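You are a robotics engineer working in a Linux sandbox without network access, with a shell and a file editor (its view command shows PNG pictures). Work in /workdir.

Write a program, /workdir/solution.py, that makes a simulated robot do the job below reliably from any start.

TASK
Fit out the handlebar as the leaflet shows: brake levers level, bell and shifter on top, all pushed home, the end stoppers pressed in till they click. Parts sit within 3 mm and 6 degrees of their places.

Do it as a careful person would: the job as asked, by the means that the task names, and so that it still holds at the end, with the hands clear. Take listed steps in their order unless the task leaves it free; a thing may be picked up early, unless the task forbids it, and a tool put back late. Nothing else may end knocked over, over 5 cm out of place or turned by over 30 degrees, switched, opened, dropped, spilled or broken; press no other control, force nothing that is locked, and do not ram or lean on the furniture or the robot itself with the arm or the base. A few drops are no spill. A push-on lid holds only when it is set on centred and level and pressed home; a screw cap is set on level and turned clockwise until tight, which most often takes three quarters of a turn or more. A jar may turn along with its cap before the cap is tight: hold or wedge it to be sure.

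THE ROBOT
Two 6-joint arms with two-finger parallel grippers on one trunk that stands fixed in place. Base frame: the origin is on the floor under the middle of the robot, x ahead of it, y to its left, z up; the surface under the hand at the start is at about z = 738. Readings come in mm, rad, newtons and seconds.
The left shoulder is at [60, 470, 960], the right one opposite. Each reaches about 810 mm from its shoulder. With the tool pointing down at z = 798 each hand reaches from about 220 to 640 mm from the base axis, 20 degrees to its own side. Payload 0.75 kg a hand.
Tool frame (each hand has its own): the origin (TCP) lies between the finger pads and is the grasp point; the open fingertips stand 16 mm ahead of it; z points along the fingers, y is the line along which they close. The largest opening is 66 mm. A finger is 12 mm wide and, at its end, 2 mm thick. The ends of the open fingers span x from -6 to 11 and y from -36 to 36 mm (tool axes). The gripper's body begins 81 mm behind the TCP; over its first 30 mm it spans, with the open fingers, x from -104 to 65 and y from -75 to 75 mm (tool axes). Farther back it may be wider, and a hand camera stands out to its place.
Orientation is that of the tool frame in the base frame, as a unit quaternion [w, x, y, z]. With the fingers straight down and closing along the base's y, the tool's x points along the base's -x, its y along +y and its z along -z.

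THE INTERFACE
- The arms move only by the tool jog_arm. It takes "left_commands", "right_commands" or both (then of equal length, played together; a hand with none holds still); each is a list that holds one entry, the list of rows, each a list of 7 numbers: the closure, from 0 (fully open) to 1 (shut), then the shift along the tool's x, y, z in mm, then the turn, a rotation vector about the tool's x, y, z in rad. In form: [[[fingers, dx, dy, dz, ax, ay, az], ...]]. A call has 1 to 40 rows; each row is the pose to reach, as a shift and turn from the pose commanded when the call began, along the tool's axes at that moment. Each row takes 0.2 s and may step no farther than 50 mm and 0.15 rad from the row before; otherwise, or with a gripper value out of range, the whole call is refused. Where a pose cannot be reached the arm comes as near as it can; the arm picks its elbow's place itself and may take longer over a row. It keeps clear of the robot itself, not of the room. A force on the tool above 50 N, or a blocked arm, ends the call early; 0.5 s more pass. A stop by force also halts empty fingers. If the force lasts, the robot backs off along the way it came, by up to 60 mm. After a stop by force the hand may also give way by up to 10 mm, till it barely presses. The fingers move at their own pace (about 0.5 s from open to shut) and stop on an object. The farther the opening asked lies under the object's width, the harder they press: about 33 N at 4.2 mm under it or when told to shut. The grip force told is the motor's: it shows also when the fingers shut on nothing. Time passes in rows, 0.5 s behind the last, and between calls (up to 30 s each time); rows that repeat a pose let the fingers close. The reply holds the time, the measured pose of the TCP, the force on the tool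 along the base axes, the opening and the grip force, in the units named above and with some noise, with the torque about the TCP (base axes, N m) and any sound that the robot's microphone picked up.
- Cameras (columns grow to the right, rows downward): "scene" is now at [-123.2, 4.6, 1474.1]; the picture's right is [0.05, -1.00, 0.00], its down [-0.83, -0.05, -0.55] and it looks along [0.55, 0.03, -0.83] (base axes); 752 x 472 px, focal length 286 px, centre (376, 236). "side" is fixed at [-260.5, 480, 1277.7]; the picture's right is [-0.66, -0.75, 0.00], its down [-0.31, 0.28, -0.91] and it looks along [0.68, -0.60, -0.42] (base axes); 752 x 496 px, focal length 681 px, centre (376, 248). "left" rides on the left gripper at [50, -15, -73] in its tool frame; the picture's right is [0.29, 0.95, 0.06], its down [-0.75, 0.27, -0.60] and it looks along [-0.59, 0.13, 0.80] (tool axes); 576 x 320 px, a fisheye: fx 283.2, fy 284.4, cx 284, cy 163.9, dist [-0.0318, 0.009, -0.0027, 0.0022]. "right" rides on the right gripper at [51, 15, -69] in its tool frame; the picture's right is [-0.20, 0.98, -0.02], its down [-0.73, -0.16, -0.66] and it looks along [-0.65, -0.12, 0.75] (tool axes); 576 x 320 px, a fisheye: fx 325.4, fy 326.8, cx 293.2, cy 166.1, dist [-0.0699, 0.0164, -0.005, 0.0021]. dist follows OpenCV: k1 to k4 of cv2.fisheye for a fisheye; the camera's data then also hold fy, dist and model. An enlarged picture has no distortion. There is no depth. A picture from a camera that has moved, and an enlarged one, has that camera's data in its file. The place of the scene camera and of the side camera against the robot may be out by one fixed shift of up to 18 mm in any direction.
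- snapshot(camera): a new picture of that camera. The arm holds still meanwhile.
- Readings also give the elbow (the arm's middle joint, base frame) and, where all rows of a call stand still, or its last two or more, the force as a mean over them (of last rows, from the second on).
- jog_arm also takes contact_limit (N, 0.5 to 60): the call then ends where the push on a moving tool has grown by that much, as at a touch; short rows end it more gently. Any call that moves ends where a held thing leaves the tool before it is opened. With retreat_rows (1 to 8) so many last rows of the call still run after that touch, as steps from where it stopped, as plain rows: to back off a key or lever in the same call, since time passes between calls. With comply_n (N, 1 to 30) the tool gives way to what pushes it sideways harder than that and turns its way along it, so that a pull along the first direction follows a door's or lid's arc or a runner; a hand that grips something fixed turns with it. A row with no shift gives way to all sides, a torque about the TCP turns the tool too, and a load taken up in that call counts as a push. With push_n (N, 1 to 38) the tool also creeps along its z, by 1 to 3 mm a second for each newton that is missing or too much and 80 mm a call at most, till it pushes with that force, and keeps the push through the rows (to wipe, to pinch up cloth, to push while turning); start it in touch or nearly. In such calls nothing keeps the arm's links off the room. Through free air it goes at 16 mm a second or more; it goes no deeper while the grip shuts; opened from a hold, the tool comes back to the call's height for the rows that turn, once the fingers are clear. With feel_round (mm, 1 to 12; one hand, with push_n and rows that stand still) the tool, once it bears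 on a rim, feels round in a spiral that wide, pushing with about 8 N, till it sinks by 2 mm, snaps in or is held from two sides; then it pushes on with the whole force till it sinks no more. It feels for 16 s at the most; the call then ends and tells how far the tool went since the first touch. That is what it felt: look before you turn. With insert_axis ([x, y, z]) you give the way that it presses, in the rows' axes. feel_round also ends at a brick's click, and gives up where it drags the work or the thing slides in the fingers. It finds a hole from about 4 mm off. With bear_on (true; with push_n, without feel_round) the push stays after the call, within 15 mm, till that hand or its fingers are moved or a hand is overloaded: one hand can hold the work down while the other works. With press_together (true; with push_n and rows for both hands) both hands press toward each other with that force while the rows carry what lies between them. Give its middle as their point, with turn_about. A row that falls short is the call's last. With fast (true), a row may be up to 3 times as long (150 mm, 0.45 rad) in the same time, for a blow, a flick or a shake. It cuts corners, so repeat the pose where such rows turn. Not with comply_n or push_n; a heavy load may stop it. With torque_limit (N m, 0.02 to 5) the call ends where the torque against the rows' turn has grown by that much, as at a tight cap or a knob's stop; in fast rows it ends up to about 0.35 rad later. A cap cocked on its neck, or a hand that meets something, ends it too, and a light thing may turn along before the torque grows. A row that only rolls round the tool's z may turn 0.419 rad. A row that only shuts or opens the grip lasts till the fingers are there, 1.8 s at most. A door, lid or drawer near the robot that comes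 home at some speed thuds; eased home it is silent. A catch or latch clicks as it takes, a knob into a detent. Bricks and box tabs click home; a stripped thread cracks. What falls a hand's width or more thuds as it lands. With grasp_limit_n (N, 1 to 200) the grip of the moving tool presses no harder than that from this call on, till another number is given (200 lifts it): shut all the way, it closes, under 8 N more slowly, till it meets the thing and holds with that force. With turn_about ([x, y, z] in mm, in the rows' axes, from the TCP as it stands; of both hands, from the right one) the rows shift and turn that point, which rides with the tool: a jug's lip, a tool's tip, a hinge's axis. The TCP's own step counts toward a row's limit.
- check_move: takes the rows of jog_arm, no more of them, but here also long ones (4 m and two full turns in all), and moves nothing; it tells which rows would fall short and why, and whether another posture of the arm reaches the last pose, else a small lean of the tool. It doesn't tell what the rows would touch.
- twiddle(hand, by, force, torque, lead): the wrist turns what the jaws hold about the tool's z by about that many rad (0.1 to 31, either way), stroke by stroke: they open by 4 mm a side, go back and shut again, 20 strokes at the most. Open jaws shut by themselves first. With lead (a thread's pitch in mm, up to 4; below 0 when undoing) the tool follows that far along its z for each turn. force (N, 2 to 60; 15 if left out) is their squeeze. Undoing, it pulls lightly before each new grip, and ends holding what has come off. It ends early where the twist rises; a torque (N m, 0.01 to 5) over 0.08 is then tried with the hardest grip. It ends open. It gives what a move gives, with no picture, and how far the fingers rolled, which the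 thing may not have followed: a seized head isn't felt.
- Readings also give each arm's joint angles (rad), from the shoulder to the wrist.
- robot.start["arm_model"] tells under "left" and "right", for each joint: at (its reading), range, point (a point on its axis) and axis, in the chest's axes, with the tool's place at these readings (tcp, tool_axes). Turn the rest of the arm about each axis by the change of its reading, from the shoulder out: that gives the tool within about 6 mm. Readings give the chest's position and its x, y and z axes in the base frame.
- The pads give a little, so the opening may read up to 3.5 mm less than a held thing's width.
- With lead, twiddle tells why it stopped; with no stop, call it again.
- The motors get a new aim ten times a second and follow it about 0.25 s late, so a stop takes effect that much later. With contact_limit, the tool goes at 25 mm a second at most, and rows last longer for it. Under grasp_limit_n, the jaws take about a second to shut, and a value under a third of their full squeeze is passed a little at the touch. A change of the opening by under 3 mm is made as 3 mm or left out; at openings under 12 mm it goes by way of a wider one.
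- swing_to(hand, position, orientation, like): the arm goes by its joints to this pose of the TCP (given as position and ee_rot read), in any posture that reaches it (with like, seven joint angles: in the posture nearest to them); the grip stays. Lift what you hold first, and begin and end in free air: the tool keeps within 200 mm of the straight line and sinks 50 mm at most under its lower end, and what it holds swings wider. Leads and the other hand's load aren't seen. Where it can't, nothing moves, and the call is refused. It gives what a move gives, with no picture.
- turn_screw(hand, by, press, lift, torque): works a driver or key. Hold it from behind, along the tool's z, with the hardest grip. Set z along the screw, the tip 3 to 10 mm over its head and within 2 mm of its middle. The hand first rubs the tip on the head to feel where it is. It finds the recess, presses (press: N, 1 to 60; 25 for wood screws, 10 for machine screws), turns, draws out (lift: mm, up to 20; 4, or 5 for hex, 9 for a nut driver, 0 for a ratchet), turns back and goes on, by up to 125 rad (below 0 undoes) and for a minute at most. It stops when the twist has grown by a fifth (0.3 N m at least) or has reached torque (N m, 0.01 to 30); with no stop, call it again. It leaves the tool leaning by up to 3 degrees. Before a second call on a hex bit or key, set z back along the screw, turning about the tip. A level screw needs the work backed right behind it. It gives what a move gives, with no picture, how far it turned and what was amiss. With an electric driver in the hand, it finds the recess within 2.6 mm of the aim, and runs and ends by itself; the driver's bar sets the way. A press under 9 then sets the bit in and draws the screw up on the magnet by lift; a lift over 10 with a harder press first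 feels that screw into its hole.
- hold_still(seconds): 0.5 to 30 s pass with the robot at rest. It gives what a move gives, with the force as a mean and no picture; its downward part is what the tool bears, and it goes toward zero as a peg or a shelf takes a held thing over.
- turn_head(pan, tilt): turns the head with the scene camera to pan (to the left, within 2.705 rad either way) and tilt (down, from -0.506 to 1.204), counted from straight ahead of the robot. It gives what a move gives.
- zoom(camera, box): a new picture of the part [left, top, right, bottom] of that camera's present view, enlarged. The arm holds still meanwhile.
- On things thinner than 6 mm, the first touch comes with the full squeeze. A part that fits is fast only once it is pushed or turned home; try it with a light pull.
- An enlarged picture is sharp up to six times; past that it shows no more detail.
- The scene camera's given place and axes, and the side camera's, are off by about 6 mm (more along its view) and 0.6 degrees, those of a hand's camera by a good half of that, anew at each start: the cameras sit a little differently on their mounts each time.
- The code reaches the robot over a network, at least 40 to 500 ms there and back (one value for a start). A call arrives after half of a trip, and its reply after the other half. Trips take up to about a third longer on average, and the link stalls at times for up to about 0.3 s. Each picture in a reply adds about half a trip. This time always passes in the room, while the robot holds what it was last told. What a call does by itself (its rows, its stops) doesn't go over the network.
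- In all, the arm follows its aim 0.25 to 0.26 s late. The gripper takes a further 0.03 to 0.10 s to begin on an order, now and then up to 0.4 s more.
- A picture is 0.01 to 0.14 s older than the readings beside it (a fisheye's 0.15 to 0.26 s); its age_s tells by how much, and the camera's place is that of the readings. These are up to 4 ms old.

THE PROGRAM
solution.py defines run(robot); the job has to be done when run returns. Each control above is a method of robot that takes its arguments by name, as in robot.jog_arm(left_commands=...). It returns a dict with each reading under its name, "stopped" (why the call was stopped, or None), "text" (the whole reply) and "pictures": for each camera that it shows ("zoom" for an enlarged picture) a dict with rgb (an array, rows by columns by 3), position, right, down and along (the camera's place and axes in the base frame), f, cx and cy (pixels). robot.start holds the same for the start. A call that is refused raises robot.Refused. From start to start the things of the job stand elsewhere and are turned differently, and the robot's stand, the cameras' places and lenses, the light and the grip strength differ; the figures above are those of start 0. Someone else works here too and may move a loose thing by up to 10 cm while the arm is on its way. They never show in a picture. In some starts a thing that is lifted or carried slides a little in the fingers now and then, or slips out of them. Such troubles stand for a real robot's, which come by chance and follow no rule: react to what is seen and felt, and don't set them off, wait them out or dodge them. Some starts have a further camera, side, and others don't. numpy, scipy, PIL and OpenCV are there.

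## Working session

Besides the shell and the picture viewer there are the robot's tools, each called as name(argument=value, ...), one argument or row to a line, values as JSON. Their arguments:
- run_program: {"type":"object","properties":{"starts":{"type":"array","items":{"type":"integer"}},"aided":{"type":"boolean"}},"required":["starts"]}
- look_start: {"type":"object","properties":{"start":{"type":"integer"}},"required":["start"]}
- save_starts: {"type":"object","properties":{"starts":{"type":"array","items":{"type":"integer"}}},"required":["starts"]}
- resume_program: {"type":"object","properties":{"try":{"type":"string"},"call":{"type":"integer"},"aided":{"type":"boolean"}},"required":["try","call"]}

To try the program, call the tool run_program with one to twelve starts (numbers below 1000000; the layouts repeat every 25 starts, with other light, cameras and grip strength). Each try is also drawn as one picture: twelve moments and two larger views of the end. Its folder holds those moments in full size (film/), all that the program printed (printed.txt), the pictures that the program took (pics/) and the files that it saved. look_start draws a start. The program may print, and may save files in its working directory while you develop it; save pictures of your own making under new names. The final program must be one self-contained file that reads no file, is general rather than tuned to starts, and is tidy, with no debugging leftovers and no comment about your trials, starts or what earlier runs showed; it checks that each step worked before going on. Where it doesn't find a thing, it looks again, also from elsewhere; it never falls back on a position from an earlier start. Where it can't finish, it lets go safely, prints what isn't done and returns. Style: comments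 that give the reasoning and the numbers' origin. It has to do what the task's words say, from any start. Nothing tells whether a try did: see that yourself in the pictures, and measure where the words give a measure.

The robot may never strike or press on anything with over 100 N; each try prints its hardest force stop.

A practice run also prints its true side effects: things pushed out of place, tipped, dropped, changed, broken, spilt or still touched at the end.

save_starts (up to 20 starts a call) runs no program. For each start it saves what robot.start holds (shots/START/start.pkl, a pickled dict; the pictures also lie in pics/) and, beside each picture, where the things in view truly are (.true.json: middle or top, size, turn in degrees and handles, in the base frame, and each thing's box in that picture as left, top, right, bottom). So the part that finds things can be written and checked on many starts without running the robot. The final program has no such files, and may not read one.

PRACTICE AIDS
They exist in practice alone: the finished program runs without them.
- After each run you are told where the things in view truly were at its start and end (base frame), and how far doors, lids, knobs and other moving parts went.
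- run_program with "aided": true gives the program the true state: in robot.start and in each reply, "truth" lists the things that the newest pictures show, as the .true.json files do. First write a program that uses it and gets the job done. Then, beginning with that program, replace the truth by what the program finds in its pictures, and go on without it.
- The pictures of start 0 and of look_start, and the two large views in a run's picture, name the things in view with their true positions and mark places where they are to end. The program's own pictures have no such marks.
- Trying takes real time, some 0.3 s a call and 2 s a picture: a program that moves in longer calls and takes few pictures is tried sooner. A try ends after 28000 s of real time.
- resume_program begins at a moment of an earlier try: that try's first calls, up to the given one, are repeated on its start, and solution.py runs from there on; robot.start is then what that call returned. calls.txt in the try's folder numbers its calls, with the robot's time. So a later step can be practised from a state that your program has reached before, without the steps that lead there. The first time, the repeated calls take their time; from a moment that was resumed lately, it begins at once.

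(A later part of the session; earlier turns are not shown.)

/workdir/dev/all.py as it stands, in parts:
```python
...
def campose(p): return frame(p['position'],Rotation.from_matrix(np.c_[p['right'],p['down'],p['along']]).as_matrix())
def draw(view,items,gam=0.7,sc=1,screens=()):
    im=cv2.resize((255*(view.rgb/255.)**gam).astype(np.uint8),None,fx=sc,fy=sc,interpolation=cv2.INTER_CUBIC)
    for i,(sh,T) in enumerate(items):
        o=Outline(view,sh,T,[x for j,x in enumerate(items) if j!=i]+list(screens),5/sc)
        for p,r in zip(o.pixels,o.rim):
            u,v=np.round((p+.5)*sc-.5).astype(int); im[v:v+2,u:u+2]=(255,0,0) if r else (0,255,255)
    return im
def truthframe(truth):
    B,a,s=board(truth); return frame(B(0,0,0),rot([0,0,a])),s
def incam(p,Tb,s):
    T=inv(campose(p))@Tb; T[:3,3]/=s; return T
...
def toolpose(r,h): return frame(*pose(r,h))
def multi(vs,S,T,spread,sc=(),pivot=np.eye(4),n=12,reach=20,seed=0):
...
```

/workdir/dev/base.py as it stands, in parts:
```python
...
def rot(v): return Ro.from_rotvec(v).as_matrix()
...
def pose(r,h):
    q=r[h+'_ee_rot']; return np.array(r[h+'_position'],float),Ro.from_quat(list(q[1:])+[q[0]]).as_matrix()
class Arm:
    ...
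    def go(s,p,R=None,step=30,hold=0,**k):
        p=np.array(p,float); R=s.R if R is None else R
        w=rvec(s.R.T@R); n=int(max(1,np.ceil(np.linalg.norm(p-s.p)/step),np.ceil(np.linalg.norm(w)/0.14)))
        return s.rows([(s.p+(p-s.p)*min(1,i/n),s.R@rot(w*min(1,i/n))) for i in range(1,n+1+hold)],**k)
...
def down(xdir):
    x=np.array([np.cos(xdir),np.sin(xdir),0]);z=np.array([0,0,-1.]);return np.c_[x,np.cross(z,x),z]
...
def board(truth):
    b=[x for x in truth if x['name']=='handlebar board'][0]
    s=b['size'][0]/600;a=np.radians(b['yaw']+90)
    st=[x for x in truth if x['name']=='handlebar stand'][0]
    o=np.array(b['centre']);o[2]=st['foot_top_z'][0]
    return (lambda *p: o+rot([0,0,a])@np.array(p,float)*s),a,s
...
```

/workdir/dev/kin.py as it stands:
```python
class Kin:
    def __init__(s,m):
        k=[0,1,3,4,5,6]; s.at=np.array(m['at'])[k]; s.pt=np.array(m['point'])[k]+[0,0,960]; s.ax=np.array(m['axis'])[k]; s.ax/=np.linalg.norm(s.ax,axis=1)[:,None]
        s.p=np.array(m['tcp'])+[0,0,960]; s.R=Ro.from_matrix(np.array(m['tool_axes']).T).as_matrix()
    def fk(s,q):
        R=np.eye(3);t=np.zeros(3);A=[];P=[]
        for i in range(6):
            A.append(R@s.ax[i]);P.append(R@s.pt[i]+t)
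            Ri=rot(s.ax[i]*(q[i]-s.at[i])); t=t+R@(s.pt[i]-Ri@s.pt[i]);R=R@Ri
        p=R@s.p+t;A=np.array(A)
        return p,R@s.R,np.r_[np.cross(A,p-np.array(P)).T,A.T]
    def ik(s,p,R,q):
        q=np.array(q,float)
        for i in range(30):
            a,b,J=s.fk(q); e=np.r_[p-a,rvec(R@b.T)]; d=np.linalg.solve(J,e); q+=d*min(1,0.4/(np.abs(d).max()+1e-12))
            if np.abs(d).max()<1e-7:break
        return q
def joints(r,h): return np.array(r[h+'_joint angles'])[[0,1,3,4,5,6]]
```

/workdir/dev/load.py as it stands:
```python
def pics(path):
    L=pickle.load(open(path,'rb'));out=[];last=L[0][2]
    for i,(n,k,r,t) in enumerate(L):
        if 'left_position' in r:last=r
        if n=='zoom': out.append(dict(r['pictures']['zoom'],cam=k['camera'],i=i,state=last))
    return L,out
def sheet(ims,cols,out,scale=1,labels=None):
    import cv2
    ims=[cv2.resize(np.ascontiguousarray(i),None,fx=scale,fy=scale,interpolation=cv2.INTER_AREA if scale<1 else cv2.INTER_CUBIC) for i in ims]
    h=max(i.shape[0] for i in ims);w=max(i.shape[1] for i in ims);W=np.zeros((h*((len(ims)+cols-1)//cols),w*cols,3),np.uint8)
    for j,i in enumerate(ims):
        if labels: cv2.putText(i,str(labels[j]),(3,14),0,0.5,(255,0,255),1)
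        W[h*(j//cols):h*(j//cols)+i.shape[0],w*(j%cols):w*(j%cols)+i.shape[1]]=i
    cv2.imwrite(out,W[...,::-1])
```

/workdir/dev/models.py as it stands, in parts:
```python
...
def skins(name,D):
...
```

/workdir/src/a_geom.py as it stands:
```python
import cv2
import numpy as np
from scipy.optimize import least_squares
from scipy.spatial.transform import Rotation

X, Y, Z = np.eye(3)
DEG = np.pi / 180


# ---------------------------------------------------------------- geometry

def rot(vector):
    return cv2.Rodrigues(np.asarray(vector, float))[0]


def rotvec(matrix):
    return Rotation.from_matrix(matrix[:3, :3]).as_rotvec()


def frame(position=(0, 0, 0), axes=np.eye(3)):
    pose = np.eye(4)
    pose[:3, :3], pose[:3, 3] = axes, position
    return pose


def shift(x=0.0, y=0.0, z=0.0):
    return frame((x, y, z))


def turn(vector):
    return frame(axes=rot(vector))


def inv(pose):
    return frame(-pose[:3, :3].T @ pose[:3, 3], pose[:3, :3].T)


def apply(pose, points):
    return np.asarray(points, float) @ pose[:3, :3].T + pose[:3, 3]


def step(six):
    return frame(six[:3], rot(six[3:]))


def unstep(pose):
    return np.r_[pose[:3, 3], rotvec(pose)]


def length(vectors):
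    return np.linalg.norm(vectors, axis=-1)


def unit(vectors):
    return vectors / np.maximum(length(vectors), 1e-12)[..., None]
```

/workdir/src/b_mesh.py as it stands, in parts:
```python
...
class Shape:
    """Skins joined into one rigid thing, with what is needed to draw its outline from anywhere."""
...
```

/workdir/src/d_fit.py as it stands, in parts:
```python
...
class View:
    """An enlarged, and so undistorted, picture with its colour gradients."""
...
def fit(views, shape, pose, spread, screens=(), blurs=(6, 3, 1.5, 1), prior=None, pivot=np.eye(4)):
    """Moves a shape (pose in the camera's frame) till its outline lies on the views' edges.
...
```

```bash
cd /workdir && cat > /tmp/a1.py <<'E'
exec(open('/workdir/dev/all.py').read())
np.set_printoptions(precision=1)
L=pickle.load(open('runs/007_start9/log.pkl','rb'))
h='right';K=Kin(L[0][2]['arm_model'][h]);q0=None;i=0
for n,k,r,t in L:
    if 'cmd' in r and r['cmd'][0]==h:
        i+=1
        if not 17<i<34: continue
        q=joints(r,h);c=K.ik(r['cmd'][1],r['cmd'][2],q)
        if q0 is None:q0=q
        row=np.array(k[h+'_commands'][0][-1]);row[4:]*=1e3
        print(r['clock'],len(k[h+'_commands'][0]),row[1:],'c',np.round((c-q0)*1e3),'q',np.round((q-q0)*1e3),r[h+'_wrist_force'],r['stopped'],[l for l in r['text'].split('\n') if not l.startswith(('left','right','clock','chest','head'))])
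E
python /tmp/a1.py; sed -n 100,125p runs/007_start9/calls.txt | cut -c1-250
```

```text
113.9 2 [ -2.6  -4.6 -28.3  51.9 -22.   -2.6] c [ -2. -48. -16.   3.   2.  -6.] q [0. 0. 0. 0. 0. 0.] [10.8, 4.6, -1.7] None []
114.9 2 [ 0.5 -0.7 -2.5  3.3  2.7 -1.6] c [ -2. -50. -21.  -1.   6.  -7.] q [-1.  0. -9.  0.  5.  0.] [-0.3, 0.1, -5.9] None []
116.2 2 [  0.5  11.7   4.5 -31.1  28.  -27.6] c [ 10. -63.  18. -17.  18. -20.] q [  7. -16.  21. -15.  16. -18.] [20.4, 9.7, -1.2] None []
117.2 2 [-2.1 -4.7 -8.7 23.9 -6.5  5.7] c [ 12. -67.  -3. -19.  19. -13.] q [ 11. -21.  18. -21.  16. -16.] [2.1, 1.6, -5.2] None []
118.2 2 [  2.1   0.2  17.5 -27.8   6.5   7.1] c [  7. -30. -13. -15.  21. -11.] q [  7. -21.   4. -15.  17. -16.] [-10.6, -5.3, -1.0] None []
119.4 2 [  0.6  -2.4   5.4 -13.6   5.4  21.8] c [  4.  -0. -51. -15.  43.   8.] q [  6.   0. -26. -15.  33.   1.] [-15.3, -7.4, -1.6] None []
120.4 2 [ 0.6  0.1  3.4 -9.1  3.7  4.2] c [  4.  10. -60. -15.  51.  12.] q [  4.  12. -37. -15.  42.   7.] [-19.4, -7.9, -2.9] None []
121.4 2 [  0.1   0.2 -17.5  28.2 -11.3  -7.9] c [  4. -32. -40. -15.  43.   4.] q [  4.  12. -30. -15.  40.   8.] [20.3, 9.8, 0.6] None []
122.7 2 [  0.4   4.5  -4.  -17.1  -9.5 -32.8] c [  0. -43. -32.   0.  59. -34.] q [  2.  -2. -14.  -2.  49. -30.] [0.3, 0.5, -5.1] None []
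123.7 2 [-0.6 -2.4 -3.3  9.9 -5.6 -0.9] c [ -1. -43. -43.   2.  59. -36.] q [  2.  -2. -37.  -2.  58. -30.] [19.3, 9.9, 1.4] None []
124.7 2 [ 0.2 -0.2  1.6  0.4 -2.3 -0.8] c [ -2. -43. -37.   4.  52. -38.] q [  2.  -2. -37.  -2.  52. -30.] [18.7, 8.4, 1.9] None []
126.0 2 [  3.3   0.3  21.2 -39.9  12.7   3.9] c [ -7.   7. -60.   5.  67. -40.] q [ -5.  12. -47.   2.  63. -37.] [-6.2, -2.3, 2.0] None []
127.0 2 [-0.  -0.8 -1.8  2.6 -2.1  0.9] c [ -8.   7. -66.   7.  70. -40.] q [ -5.  19. -61.   2.  71. -37.] [-19.7, -8.4, -2.8] None []
128.0 2 [ -1.2  -3.1 -19.7  38.2 -14.5   0.2] c [ -9. -26. -70.   8.  66. -40.] q [ -7.  19. -61.   4.  70. -39.] [3.8, 2.4, -3.0] None []
129.2 2 [-1.8  2.4 -0.2 20.8 20.7  8.6] c [  5. -49. -28. -20.  34. -15.] q [  2.   3. -28. -17.  37. -19.] [21.2, 9.3, -0.4] None []
130.2 2 [ 0.7  3.4 -2.2 -4.3  5.8 -2. ] c [  8. -61. -12. -24.  36. -14.] q [  4.  -7. -16. -21.  40. -18.] [21.5, 7.9, -1.5] None []
100 98.2 s zoom
101 99.7 s jog_arm
102 99.8 s zoom
103 103.1 s jog_arm
104 103.2 s zoom
105 105.0 s jog_arm
106 105.2 s zoom
107 106.8 s jog_arm
108 106.9 s zoom
109 108.2 s jog_arm
110 108.3 s zoom
111 109.4 s jog_arm
112 110.4 s jog_arm
113 111.4 s jog_arm
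114 111.5 s zoom
115 112.8 s jog_arm
116 113.9 s jog_arm
117 114.9 s jog_arm
118 115.1 s zoom
119 116.2 s jog_arm
120 117.2 s jog_arm
121 118.2 s jog_arm
122 118.3 s zoom
123 119.4 s jog_arm
124 120.4 s jog_arm
125 121.4 s jog_arm
```

```bash
cd /workdir && cat > dev/e4.py <<'E'
np.set_printoptions(suppress=True,linewidth=200,precision=1)
def main(rb):
    B,a,s=board(rb.start['truth']);s*=600/620
    Bk=lambda *p:B(*(np.array(p)*600/620))
    A=Arm(rb,'right');sg=-1
    K=Kin(rb.start['arm_model'][A.h])
    def swing(A,p,Rm):
        q=Ro.from_matrix(Rm).as_quat()
        r=rb.swing_to(hand=A.h,position=list(map(float,p)),orientation=[float(q[3])]+list(map(float,q[:3])));A.p=np.array(p);A.R=Rm;r['cmd']=(A.h,A.p.copy(),A.R.copy())
    swing(A,Bk(60,-330,190),rot([0,0,a])@down(sg*np.pi/2))
    for i in range(5): A.go(A.p)
    c=K.ik(A.p,A.R,joints(rb.last,'right'))
    for j,st,n in ((2,3,12),(1,6,14),(4,3,7),(0,2,7)):
        for d in (1,-1):
            for i in range(n):
                c[j]+=d*st/1e3;A.go(*K.fk(c)[:2])
    for i in range(3): A.go(A.p)
    for d in ((0,50,0,0,0,0),(0,0,30,0,0,0),(0,-80,0,0,0,0),(0,0,-30,0,0,0),(0,0,0,30,0,0),(0,0,0,0,0,-40),(0,0,0,-30,0,40)):
        c+=np.array(d)/1e3;A.go(*K.fk(c)[:2])
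        for i in range(2): A.go(A.p)
        r=rb.hold_still(seconds=1);r['cmd']=(A.h,A.p.copy(),A.R.copy())
E
cat dev/base.py dev/kin.py dev/e4.py > solution.py
cat > /tmp/a2.py <<'E'
exec(open('/workdir/dev/all.py').read())
np.set_printoptions(precision=1)
L=pickle.load(open(sys.argv[1]+'/log.pkl','rb'))
h='right';K=Kin(L[0][2]['arm_model'][h]);q0=None;i=0
for n,k,r,t in L:
    if 'cmd' in r and r['cmd'][0]==h:
        q=joints(r,h);c=K.ik(r['cmd'][1],r['cmd'][2],q)
        if q0 is None:q0=q;print(q)
        f=lambda v:' '.join('%4d'%round(x) for x in v)
        print(n[0],r['clock'],'c',f((c-q0)*1e3),' q',f((q-q0)*1e3),' F',f(r[h+'_wrist_force']))
E
```

```text
(no output)
```

run_program(
  starts=[9],
  aided=true,
)

```text
start 9: the program ran to its end; ended at 105 s after 117 calls; force stops 0; side effects: none; picture: runs/008_start9/film.png
truly, at the start (base frame, mm): grip collar middle [327.0, 131.0, 784.0], turned 4.0 degrees; handlebar grip middle [320.0, 234.0, 784.0], turned -176.0 degrees; grip collar middle [343.0, -105.0, 784.0], turned 4.0 degrees; handlebar grip middle [350.0, -209.0, 784.0], turned -176.0 degrees; brake lever middle [431.0, 219.0, 788.0], turned 8.0 degrees; bicycle bell middle [400.0, 86.0, 790.0], turned 4.0 degrees; bar end stopper middle [332.0, 57.0, 784.0], turned 4.0 degrees; brake lever middle [458.0, -178.0, 788.0], turned 0.0 degrees; thumb shifter middle [402.0, -52.0, 785.0], turned 4.0 degrees; bar end stopper middle [338.0, -32.0, 784.0], turned 4.0 degrees; handlebar board middle [453.0, 21.0, 762.0], turned -86.0 degrees; handlebar stand middle [527.0, 26.0, 833.0], turned -86.0 degrees
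truly, at the end (base frame, mm): grip collar middle [327.0, 131.0, 784.0], turned 4.0 degrees; handlebar grip middle [320.0, 234.0, 784.0], turned -176.0 degrees; grip collar middle [343.0, -105.0, 784.0], turned 4.0 degrees; handlebar grip middle [350.0, -209.0, 784.0], turned -176.0 degrees; brake lever middle [431.0, 219.0, 788.0], turned 8.0 degrees; bicycle bell middle [400.0, 86.0, 790.0], turned 4.0 degrees; bar end stopper middle [332.0, 57.0, 784.0], turned 4.0 degrees; brake lever middle [458.0, -178.0, 788.0], turned 0.0 degrees; thumb shifter middle [402.0, -52.0, 785.0], turned 4.0 degrees; bar end stopper middle [338.0, -32.0, 784.0], turned 4.0 degrees; yellow cycling jersey middle [586.0, -475.0, 781.0], its own corners (two of the hem, then the upper outer ends) [[615.0, -533.0, 748.0], [565.0, -486.0, 748.0], [590.0, -369.0, 748.0], [624.0, -448.0, 747.0]], the middle of its top edge [607.0, -458.0, 823.0], 17% lying open; handlebar stand middle [527.0, 26.0, 833.0], turned -86.0 degrees; handlebar board middle [453.0, 21.0, 762.0], turned -86.0 degrees; handlebar leaflet middle [819.0, -39.0, 875.0], turned -69.0 degrees
```

```bash
cd /workdir && python /tmp/a2.py $(ls -d runs/* | tail -1)
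```

```text
[ 0.3  0.6  1.2  0.   1.4 -1.3]
s 2.5 c   -1   -2   -3   -1    0   -5  q    0    0    0    0    0    0  F    2    1    5
j 3.3 c   -1   -2   -3   -1    0   -5  q    0    0    0    0    0    0  F    2    1    4
j 4.2 c   -1   -2   -3   -1    0   -5  q    0    0    0    0    0    0  F    2    1    5
j 5.0 c   -1   -2   -3   -1    0   -5  q    0    0    0    0    0    0  F    1    1    5
j 5.8 c   -1   -2   -3   -1    0   -5  q    0    0    0    0    0    0  F    2    0    5
j 6.6 c   -1   -2   -3   -1    0   -5  q    0    0    0    0    0    0  F    2    2    4
j 7.4 c   -1   -2    0   -1    0   -5  q    0    0    3    0   -2   -1  F    2    2    5
j 8.3 c   -1   -2    3   -1    0   -5  q    0    3    3    0    0   -1  F   -2    0    2
j 9.1 c   -1   -2    6   -1    0   -5  q    0    3   14    0   -3   -1  F    3    2    5
j 9.9 c   -1   -2    9   -1    0   -5  q    0    3   14   -2   -3   -1  F   -5   -2    1
j 10.8 c   -1   -2   12   -1    0   -5  q    0    3   17   -2   -3   -1  F    3    0    5
j 11.6 c   -1   -2   15   -1    0   -5  q    0    7   21   -2    2   -1  F  -11   -4   -1
j 12.4 c   -1   -2   18   -1    0   -5  q    0    7   21   -2    2   -1  F   -2    0    1
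j 13.2 c   -1   -2   21   -1    0   -5  q    0    7   28   -2   -2   -1  F    4    2    4
j 14.0 c   -1   -2   24   -1    0   -5  q    0    7   28   -2   -2   -1  F    5    2    4
j 14.8 c   -1   -2   27   -1    0   -5  q    0    7   31   -2   -2   -1  F    4    2    4
j 15.7 c   -1   -2   30   -1    0   -5  q    0    7   33   -3    0   -1  F   -8   -4   -1
j 16.5 c   -1   -2   33   -1    0   -5  q    0    7   37   -3   -2   -1  F    4    1    4
j 17.4 c   -1   -2   30   -1    0   -5  q    0    7   38   -3   -2   -1  F   -9   -4   -1
j 18.2 c   -1   -2   27   -1    0   -5  q    0    7   38   -3    0   -1  F  -12   -4   -2
j 19.0 c   -1   -2   24   -1    0   -5  q    0    7   37   -3    0   -1  F  -13   -5   -2
j 19.8 c   -1   -2   21   -1    0   -5  q    0    7   28   -3    4   -1  F  -10   -4   -1
j 20.6 c   -1   -2   18   -1    0   -5  q    0    7   26   -3    4   -1  F  -15   -5   -3
j 21.5 c   -1   -2   15   -1    0   -5  q    0    7   24   -3    4   -1  F  -13   -5   -2
j 22.3 c   -1   -2   12   -1    0   -5  q    0    9   17   -3    4   -1  F  -13   -4   -2
j 23.1 c   -1   -2    9   -1    0   -5  q    0    9   17   -3    4   -1  F  -10   -5   -2
j 24.0 c   -1   -2    6   -1    0   -5  q    0   10   10   -3    5   -1  F  -13   -4   -1
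j 25.2 c   -1   -2    3   -1    0   -5  q    0   10    7   -3    5   -1  F   -6   -2   -1
j 26.0 c   -1   -2    0   -1    0   -5  q    0   10    5   -3    5   -1  F  -14   -4   -3
j 26.8 c   -1   -2   -3   -1    0   -5  q    0   10    2   -3    5   -1  F  -14   -5   -2
j 27.6 c   -1    4   -3   -1    0   -5  q    0   10    2   -3    0   -1  F    2    0    4
j 28.4 c   -1   10   -3   -1    0   -5  q    0   19    3   -3    0   -1  F  -14   -6   -3
j 29.3 c   -1   16   -3   -1    0   -5  q    0   21    2   -3    0   -1  F   -2   -1    4
j 30.2 c   -1   22   -3   -1    0   -5  q    0   29    3   -3    0   -1  F  -12   -5   -2
j 31.0 c   -1   28   -3   -1    0   -5  q    0   29    5   -3   -3   -1  F    2    1    5
j 31.8 c   -1   34   -3   -1    0   -5  q    0   40    5   -3   -2   -1  F  -12   -4   -2
j 32.6 c   -1   40   -3   -1    0   -5  q    0   40    5   -3   -5   -1  F    3    1    4
j 33.5 c   -1   46   -3   -1    0   -5  q    0   52    5   -3   -2   -1  F  -11   -4    0
j 34.3 c   -1   52   -3   -1    0   -5  q    0   57    5    2   -3   -1  F  -10   -4    0
j 35.1 c   -1   58   -3   -1    0   -5  q    0   61    5    0   -3   -1  F   -5   -2    2
j 35.9 c   -1   64   -3   -1    0   -5  q    0   64    7   -2   -5   -1  F    3    1    4
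j 36.8 c   -1   70   -3   -1    0   -5  q    0   75    7   -2   -3   -1  F   -9   -3    1
j 37.7 c   -1   76   -3   -1    0   -5  q    0   80    7   -2   -7   -1  F   -8   -4    0
j 38.5 c   -1   82   -3   -1    0   -5  q    0   85    7    2   -5   -1  F   -9   -3    0
j 39.4 c   -1   76   -3   -1    0   -5  q    0   87    0    2    4   -1  F   -7   -3    1
j 40.2 c   -1   70   -3   -1    0   -5  q    0   87    0    2    2   -1  F   -4   -2    0
j 41.0 c   -1   64   -3   -1    0   -5  q    0   87    0    2    2   -1  F    1    0    1
j 41.8 c   -1   58   -3   -1    0   -5  q    0   87    0    0    2   -1  F   10    3    1
j 42.6 c   -1   52   -3   -1    0   -5  q    0   87    2    0   -2   -1  F    3    1   -4
j 43.4 c   -1   46   -3   -1    0   -5  q    0   87    2    0    2   -1  F    7    2   -2
j 44.3 c   -1   40   -3   -1    0   -5  q    0   87    2    0    2   -1  F    1    0   -6
j 45.1 c   -1   34   -3   -1    0   -5  q    0   84    2    0    2   -1  F    5    2   -4
j 45.9 c   -1   28   -3   -1    0   -5  q    0   80    2    0    2   -1  F    1    0   -7
j 46.7 c   -1   22   -3   -1    0   -5  q    0   70    2    0    0   -1  F   12    4   -1
j 47.5 c   -1   16   -3   -1    0   -5  q    0   63    2    0    0   -1  F    8    2   -3
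j 48.5 c   -1   10   -3   -1    0   -5  q    0   59    2    0    2   -1  F    8    4   -3
j 49.4 c   -1    4   -3   -1    0   -5  q    0   52    2    0    2   -1  F    6    3   -3
j 50.2 c   -1   -2   -3   -1    0   -5  q    0   47    2    0    2   -1  F    8    3   -2
j 51.1 c   -1   -2   -3   -1    3   -5  q    0   47    2    0    2   -1  F    9    4   -3
j 51.9 c   -1   -2   -3   -1    6   -5  q    0   43    2    0    2   -1  F   13    6   -1
j 52.7 c   -1   -2   -3   -1    9   -5  q    0   42    2   -2    2   -1  F   13    5   -3
j 53.5 c   -1   -2   -3   -1   12   -5  q    0   42    2   -2    9   -1  F   12    5   -2
j 54.4 c   -1   -2   -3   -1   15   -5  q    0   42    2   -2    9   -1  F   12    4   -2
j 55.2 c   -1   -2   -3   -1   18   -5  q    0   42    0   -2   19   -1  F   -1    0   -6
j 56.0 c   -1   -2   -3   -1   21   -5  q    0   42    0   -2   19   -1  F    9    3   -2
j 56.8 c   -1   -2   -3   -1   18   -5  q    0   42    0   -2   19   -1  F   10    3   -1
j 57.6 c   -1   -2   -3   -1   15   -5  q    0   42    0   -2   19   -1  F   -3   -1   -5
j 58.4 c   -1   -2   -3   -1   12   -5  q    0   42    0   -2   12   -1  F   17    6    1
j 59.2 c   -1   -2   -3   -1    9   -5  q    0   42    0   -2   11   -1  F   14    6   -1
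j 60.0 c   -1   -2   -3   -1    6   -5  q    0   42    0   -2   11   -1  F    3    2   -3
j 60.9 c   -1   -2   -3   -1    3   -5  q    0   42    0   -2   11   -1  F   -2   -1   -5
j 61.6 c   -1   -2   -3   -1    0   -5  q    0   42    0   -2    4   -1  F    8    4   -2
j 62.5 c    1   -2   -3   -1    0   -5  q    0   42    0   -2    4   -1  F   13    5   -1
j 63.3 c    3   -2   -3   -1    0   -5  q    0   42    0   -2    2   -1  F   15    6    0
j 64.1 c    5   -2   -3   -1    0   -5  q    0   42    0    0    2   -3  F   11    3   -1
j 65.0 c    7   -2   -3   -1    0   -5  q    1   42    0    0    2   -3  F   10    3   -2
j 65.8 c    9   -2   -3   -1    0   -5  q    5   42    0    0    0   -3  F   17    6    1
j 66.5 c   11   -2   -3   -1    0   -5  q   10   42    2   -2    0   -3  F   12    3   -2
j 67.4 c   13   -2   -3   -1    0   -5  q   12   42    2   -2    0   -3  F    7    2   -3
j 68.2 c   11   -2   -3   -1    0   -5  q   12   42    2   -2    0   -3  F   15    6   -1
j 69.0 c    9   -2   -3   -1    0   -5  q   12   42    2   -2    0   -3  F   11    4   -2
j 69.8 c    7   -2   -3   -1    0   -5  q   10   42    2   -2    0   -5  F    6    3   -3
j 70.7 c    5   -2   -3   -1    0   -5  q   10   42    2   -3    0   -3  F    5    3   -3
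j 71.5 c    3   -2   -3   -1    0   -5  q    8   42    2   -3    0   -3  F    6    3   -3
j 72.3 c    1   -2   -3   -1    0   -5  q    7   42    2   -3    0   -3  F    6    2   -3
j 73.1 c   -1   -2   -3   -1    0   -5  q    3   42    2   -3    0   -3  F    6    3   -3
j 73.9 c   -1   -2   -3   -1    0   -5  q    3   42    2   -3    0   -3  F    6    3   -4
j 74.7 c   -1   -2   -3   -1    0   -5  q    3   42    2   -3    0   -3  F    6    2   -4
j 75.5 c   -1   -2   -3   -1    0   -5  q    3   42    2   -3    0   -3  F    6    2   -4
j 76.4 c   -1   48   -3   -1    0   -5  q    1   54    2   -3    2   -3  F   -8   -3    0
j 77.2 c   -1   48   -3   -1    0   -5  q    1   54    2   -3    2   -3  F   -8   -2    1
j 78.0 c   -1   48   -3   -1    0   -5  q    1   54    2   -3    2   -3  F   -8   -3    1
h 79.6 c   -1   48   -3   -1    0   -5  q    1   54    2   -3    2   -3  F   -8   -3    0
j 80.4 c   -1   48   27   -1    0   -5  q    1   56   21   -3    4   -5  F    1    1    3
j 81.2 c   -1   48   27   -1    0   -5  q    1   56   21   -3    4   -5  F    1    1    3
j 82.0 c   -1   48   27   -1    0   -5  q    1   56   21   -3    4   -5  F    1    1    4
h 83.7 c   -1   48   27   -1    0   -5  q    1   56   21   -3    4   -5  F    1    2    4
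j 84.7 c   -1  -32   27   -1    0   -5  q    1   14   26   -3    4   -5  F   17    6    1
j 85.5 c   -1  -32   27   -1    0   -5  q    1   12   26   -3    4   -5  F   17    6    1
j 86.3 c   -1  -32   27   -1    0   -5  q    1   12   26   -3    4   -5  F   17    6    1
h 87.9 c   -1  -32   27   -1    0   -5  q    1   12   26   -3    4   -5  F   18    7    0
j 88.7 c   -1  -32   -3   -1    0   -5  q    0   12   10   -2    2   -5  F    2    1   -4
j 89.5 c   -1  -32   -3   -1    0   -5  q    0   12    9   -2    2   -5  F    1    1   -6
j 90.3 c   -1  -32   -3   -1    0   -5  q    0   12    9   -2    2   -5  F    2    0   -6
h 92.0 c   -1  -32   -3   -1    0   -5  q    0   12    9   -2    2   -5  F    0    2   -4
j 92.9 c   -1  -32   -3   29    0   -5  q    0   12    3   24    2   -5  F    3    2   -4
j 93.7 c   -1  -32   -3   29    0   -5  q    0   12    3   26    2   -7  F    2    2   -5
j 94.5 c   -1  -32   -3   29    0   -5  q    0   12    3   26    2   -7  F    2    2   -5
h 96.1 c   -1  -32   -3   29    0   -5  q    0   12    3   26    2   -7  F    2    1   -4
j 96.9 c   -1  -32   -3   29    0  -45  q   -2   12    2   28    2  -41  F   -1    0   -5
j 97.8 c   -1  -32   -3   29    0  -45  q   -2   12    2   28    2  -41  F    0   -1   -6
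j 98.6 c   -1  -32   -3   29    0  -45  q   -2   12    2   28    2  -41  F   -1    0   -5
h 100.2 c   -1  -32   -3   29    0  -45  q   -2   12    2   28    2  -41  F    0    1   -5
j 101.0 c   -1  -32   -3   -1    0   -5  q   -2   12    2    5    2  -15  F    5    1   -4
j 101.9 c   -1  -32   -3   -1    0   -5  q   -2   12    2    3    2  -14  F    0    0   -4
j 102.7 c   -1  -32   -3   -1    0   -5  q   -2   12    2    3    2  -14  F    1    0   -5
h 104.3 c   -1  -32   -3   -1    0   -5  q   -2   12    2    3    2  -14  F    1    0   -4
```

```bash
cd /workdir && cat > /tmp/a3.py <<'E'
exec(open('/workdir/dev/all.py').read())
S=Shape(skins('stand',D));tips=Shape(skins('tips66',D));roots=Shape(skins('roots66',D))
out={}
for st in (9,4,18):
  L,P=pics(f'runs/007_start{st}/log.pkl')
  Tb,s=truthframe(L[0][2]['truth']);s*=600/620
  for h in('left','right'):
    res=[];ims=[];E=np.eye(4)
    for p in P:
        if p['cam']!=h: continue
        tag=L[p['i']][2].get('tag')
        if st==18 and h=='right' and tag=='fine':continue
        v=View(p);Tt=toolpose(p['state'],h);Tc=inv(Tt)@campose(p)
        sc=[(tips,inv(Tc)),(roots,inv(Tc))]
        T0=incam(p,Tb,s);T=E@T0
        piv=inv(T)@inv(Tc)@shift(0,0,-150)
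        f=multi([v],S,T,np.array([4,4,4,.02,.02,.02])*(1 if tag=='cal' else .3),sc,pivot=piv,n=14 if tag=='cal' else 4,reach=24 if tag=='cal' else 8)
        f=fit([v],S,f.pose,[30,30,30,.2,.2,.2],sc,blurs=(1.5,1),pivot=inv(f.pose))
        E=f.pose@inv(T0)
        res.append(dict(tag=tag,pose=f.pose,info=f.information,score=f.score,n=f.count,Tt=Tt,Tc=Tc,q=joints(p['state'],h),F=p['state'][h+'_wrist_force']))
        ims.append(draw(v,[(S,f.pose)],screens=sc))
    print(st,h,' '.join('%.2f'%r['score'] for r in res))
    out[st,h]=dict(res=res,Tb=Tb,s=s,model=L[0][2]['arm_model'][h])
    sheet(ims[:15],5,f'v/c{st}{h}.png',.6)
pickle.dump(out,open('/tmp/cal.pkl','wb'))
E
time python /tmp/a3.py
```

```text
9 left 0.73 0.78 0.75 0.67 0.00 0.00 0.00 0.00 0.00 0.00 0.00 0.00 0.00 0.00 0.00 0.00 0.00 0.00 0.00 0.00 0.00 0.00 0.00 0.00 0.00 0.00
9 right 0.80 0.86 0.80 0.80 0.00 0.00 0.00 0.00 0.00 0.00 0.00 0.00 0.00 0.00 0.00 0.00 0.00 0.00 0.00 0.00 0.00 0.00 0.00 0.00 0.00 0.00
4 left 0.74 0.79 0.83 0.72 0.00 0.00 0.00 0.00 0.00 0.00 0.00 0.00 0.00 0.00 0.00 0.00 0.00 0.00 0.00 0.00 0.00 0.00 0.00 0.00 0.00 0.00Traceback (most recent call last):
  File "/tmp/a3.py", line 18, in <module>
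    f=fit([v],S,f.pose,[30,30,30,.2,.2,.2],sc,blurs=(1.5,1),pivot=inv(f.pose))
  File "src/d_fit.py", line 134, in fit
    off = unstep(inv(prior @ pivot) @ pose @ pivot)
  File "src/a_geom.py", line 47, in unstep
    return np.r_[pose[:3, 3], rotvec(pose)]
                              ~~~~~~^^^^^^
  File "src/a_geom.py", line 17, in rotvec
    return Rotation.from_matrix(matrix[:3, :3]).as_rotvec()
           ~~~~~~~~~~~~~~~~~~~~^^^^^^^^^^^^^^^^
  File "scipy/spatial/transform/_rotation.pyx", line 1143, in scipy.spatial.transform._rotation.Rotation.from_matrix
ValueError: Non-positive determinant (left-handed or null coordinate frame) in rotation matrix 0: [[ 0. -0. -0.]
 [-0.  0.  0.]
 [-0.  0.  0.]].

real	0m19.246s
user	0m18.680s
sys	0m0.613s
```

View /workdir/v/c9right.png

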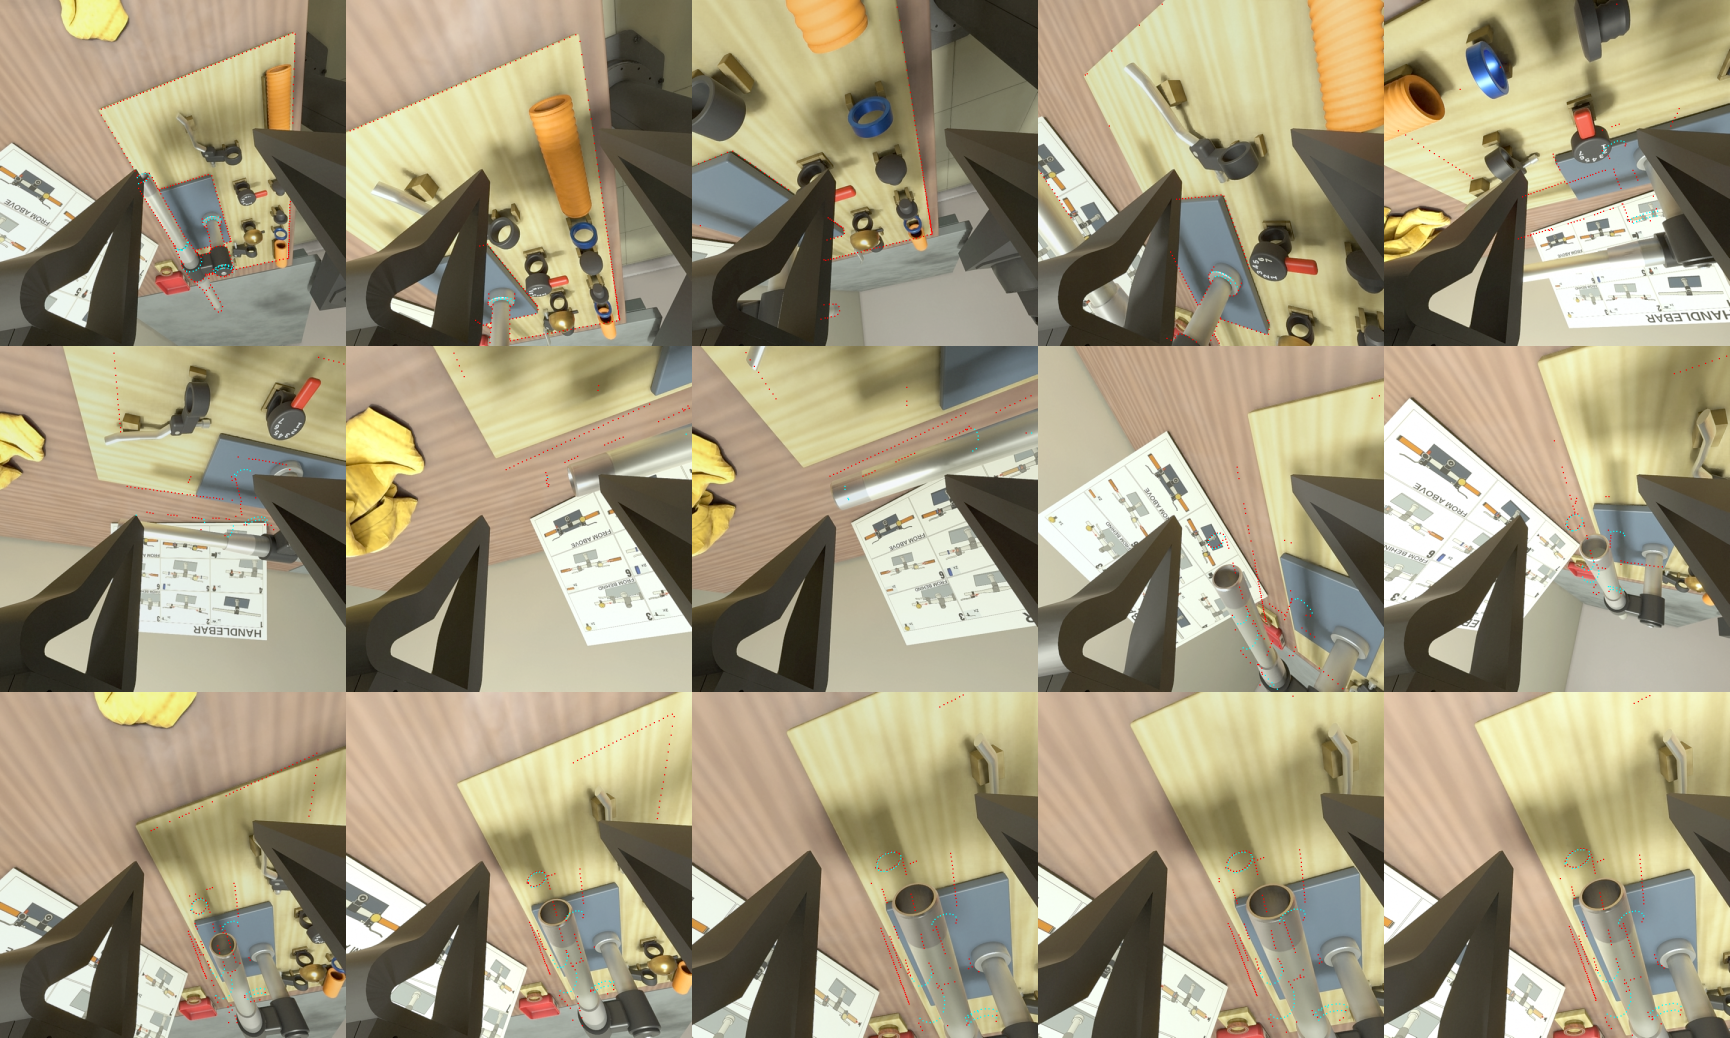

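```bash
cd /workdir && python - <<'E'
s=open('src/a_geom.py').read()
s=s.replace("""def inv(pose):
    return frame(-pose[:3, :3].T @ pose[:3, 3], pose[:3, :3].T)


""","")
s=s.replace("import numpy as np\n","import numpy as np\nfrom numpy.linalg import inv\n")
open('src/a_geom.py','w').write(s)
E
time python /tmp/a3.py
```

```text
9 left 0.73 0.78 0.75 0.72 0.73 0.75 0.78 0.84 0.76 0.73 0.72 0.73 0.74 0.76 0.78 0.77 0.76 0.76 0.79 0.77 0.75 0.79 0.75 0.75 0.79 0.78
9 right 0.80 0.86 0.80 0.86 0.69 0.84 0.86 0.85 0.82 0.76 0.80 0.82 0.87 0.86 0.86 0.86 0.84 0.85 0.87 0.87 0.85 0.85 0.87 0.87 0.87 0.86
4 left 0.74 0.79 0.83 0.77 0.64 0.68 0.74 0.80 0.75 0.76 0.76 0.74 0.96 0.81 0.73 0.71 0.70 0.87 0.74 0.74 0.00 0.00 0.00 0.00 0.00 0.00
4 right 0.74 0.82 0.76 0.78 0.71 0.76 0.67 0.72 0.72 0.66 0.75 0.74 0.76 0.77 0.75 0.76 0.77 0.77 0.75 0.76 0.80 0.78 0.77 0.77 0.76 0.75
18 left 0.76 0.85 0.85 0.82 0.69 0.72 0.81 0.81 0.76 0.72 0.78 0.78 0.81 0.82 0.82 0.80 0.80 0.82 0.82 0.83 0.81 0.80 0.79 0.81 0.80 0.83
18 right 0.79 0.86 0.84 0.85 0.65 0.73 0.82 0.82 0.81 0.75 0.75 0.75
real	1m0.637s
user	0m58.736s
sys	0m1.823s
```

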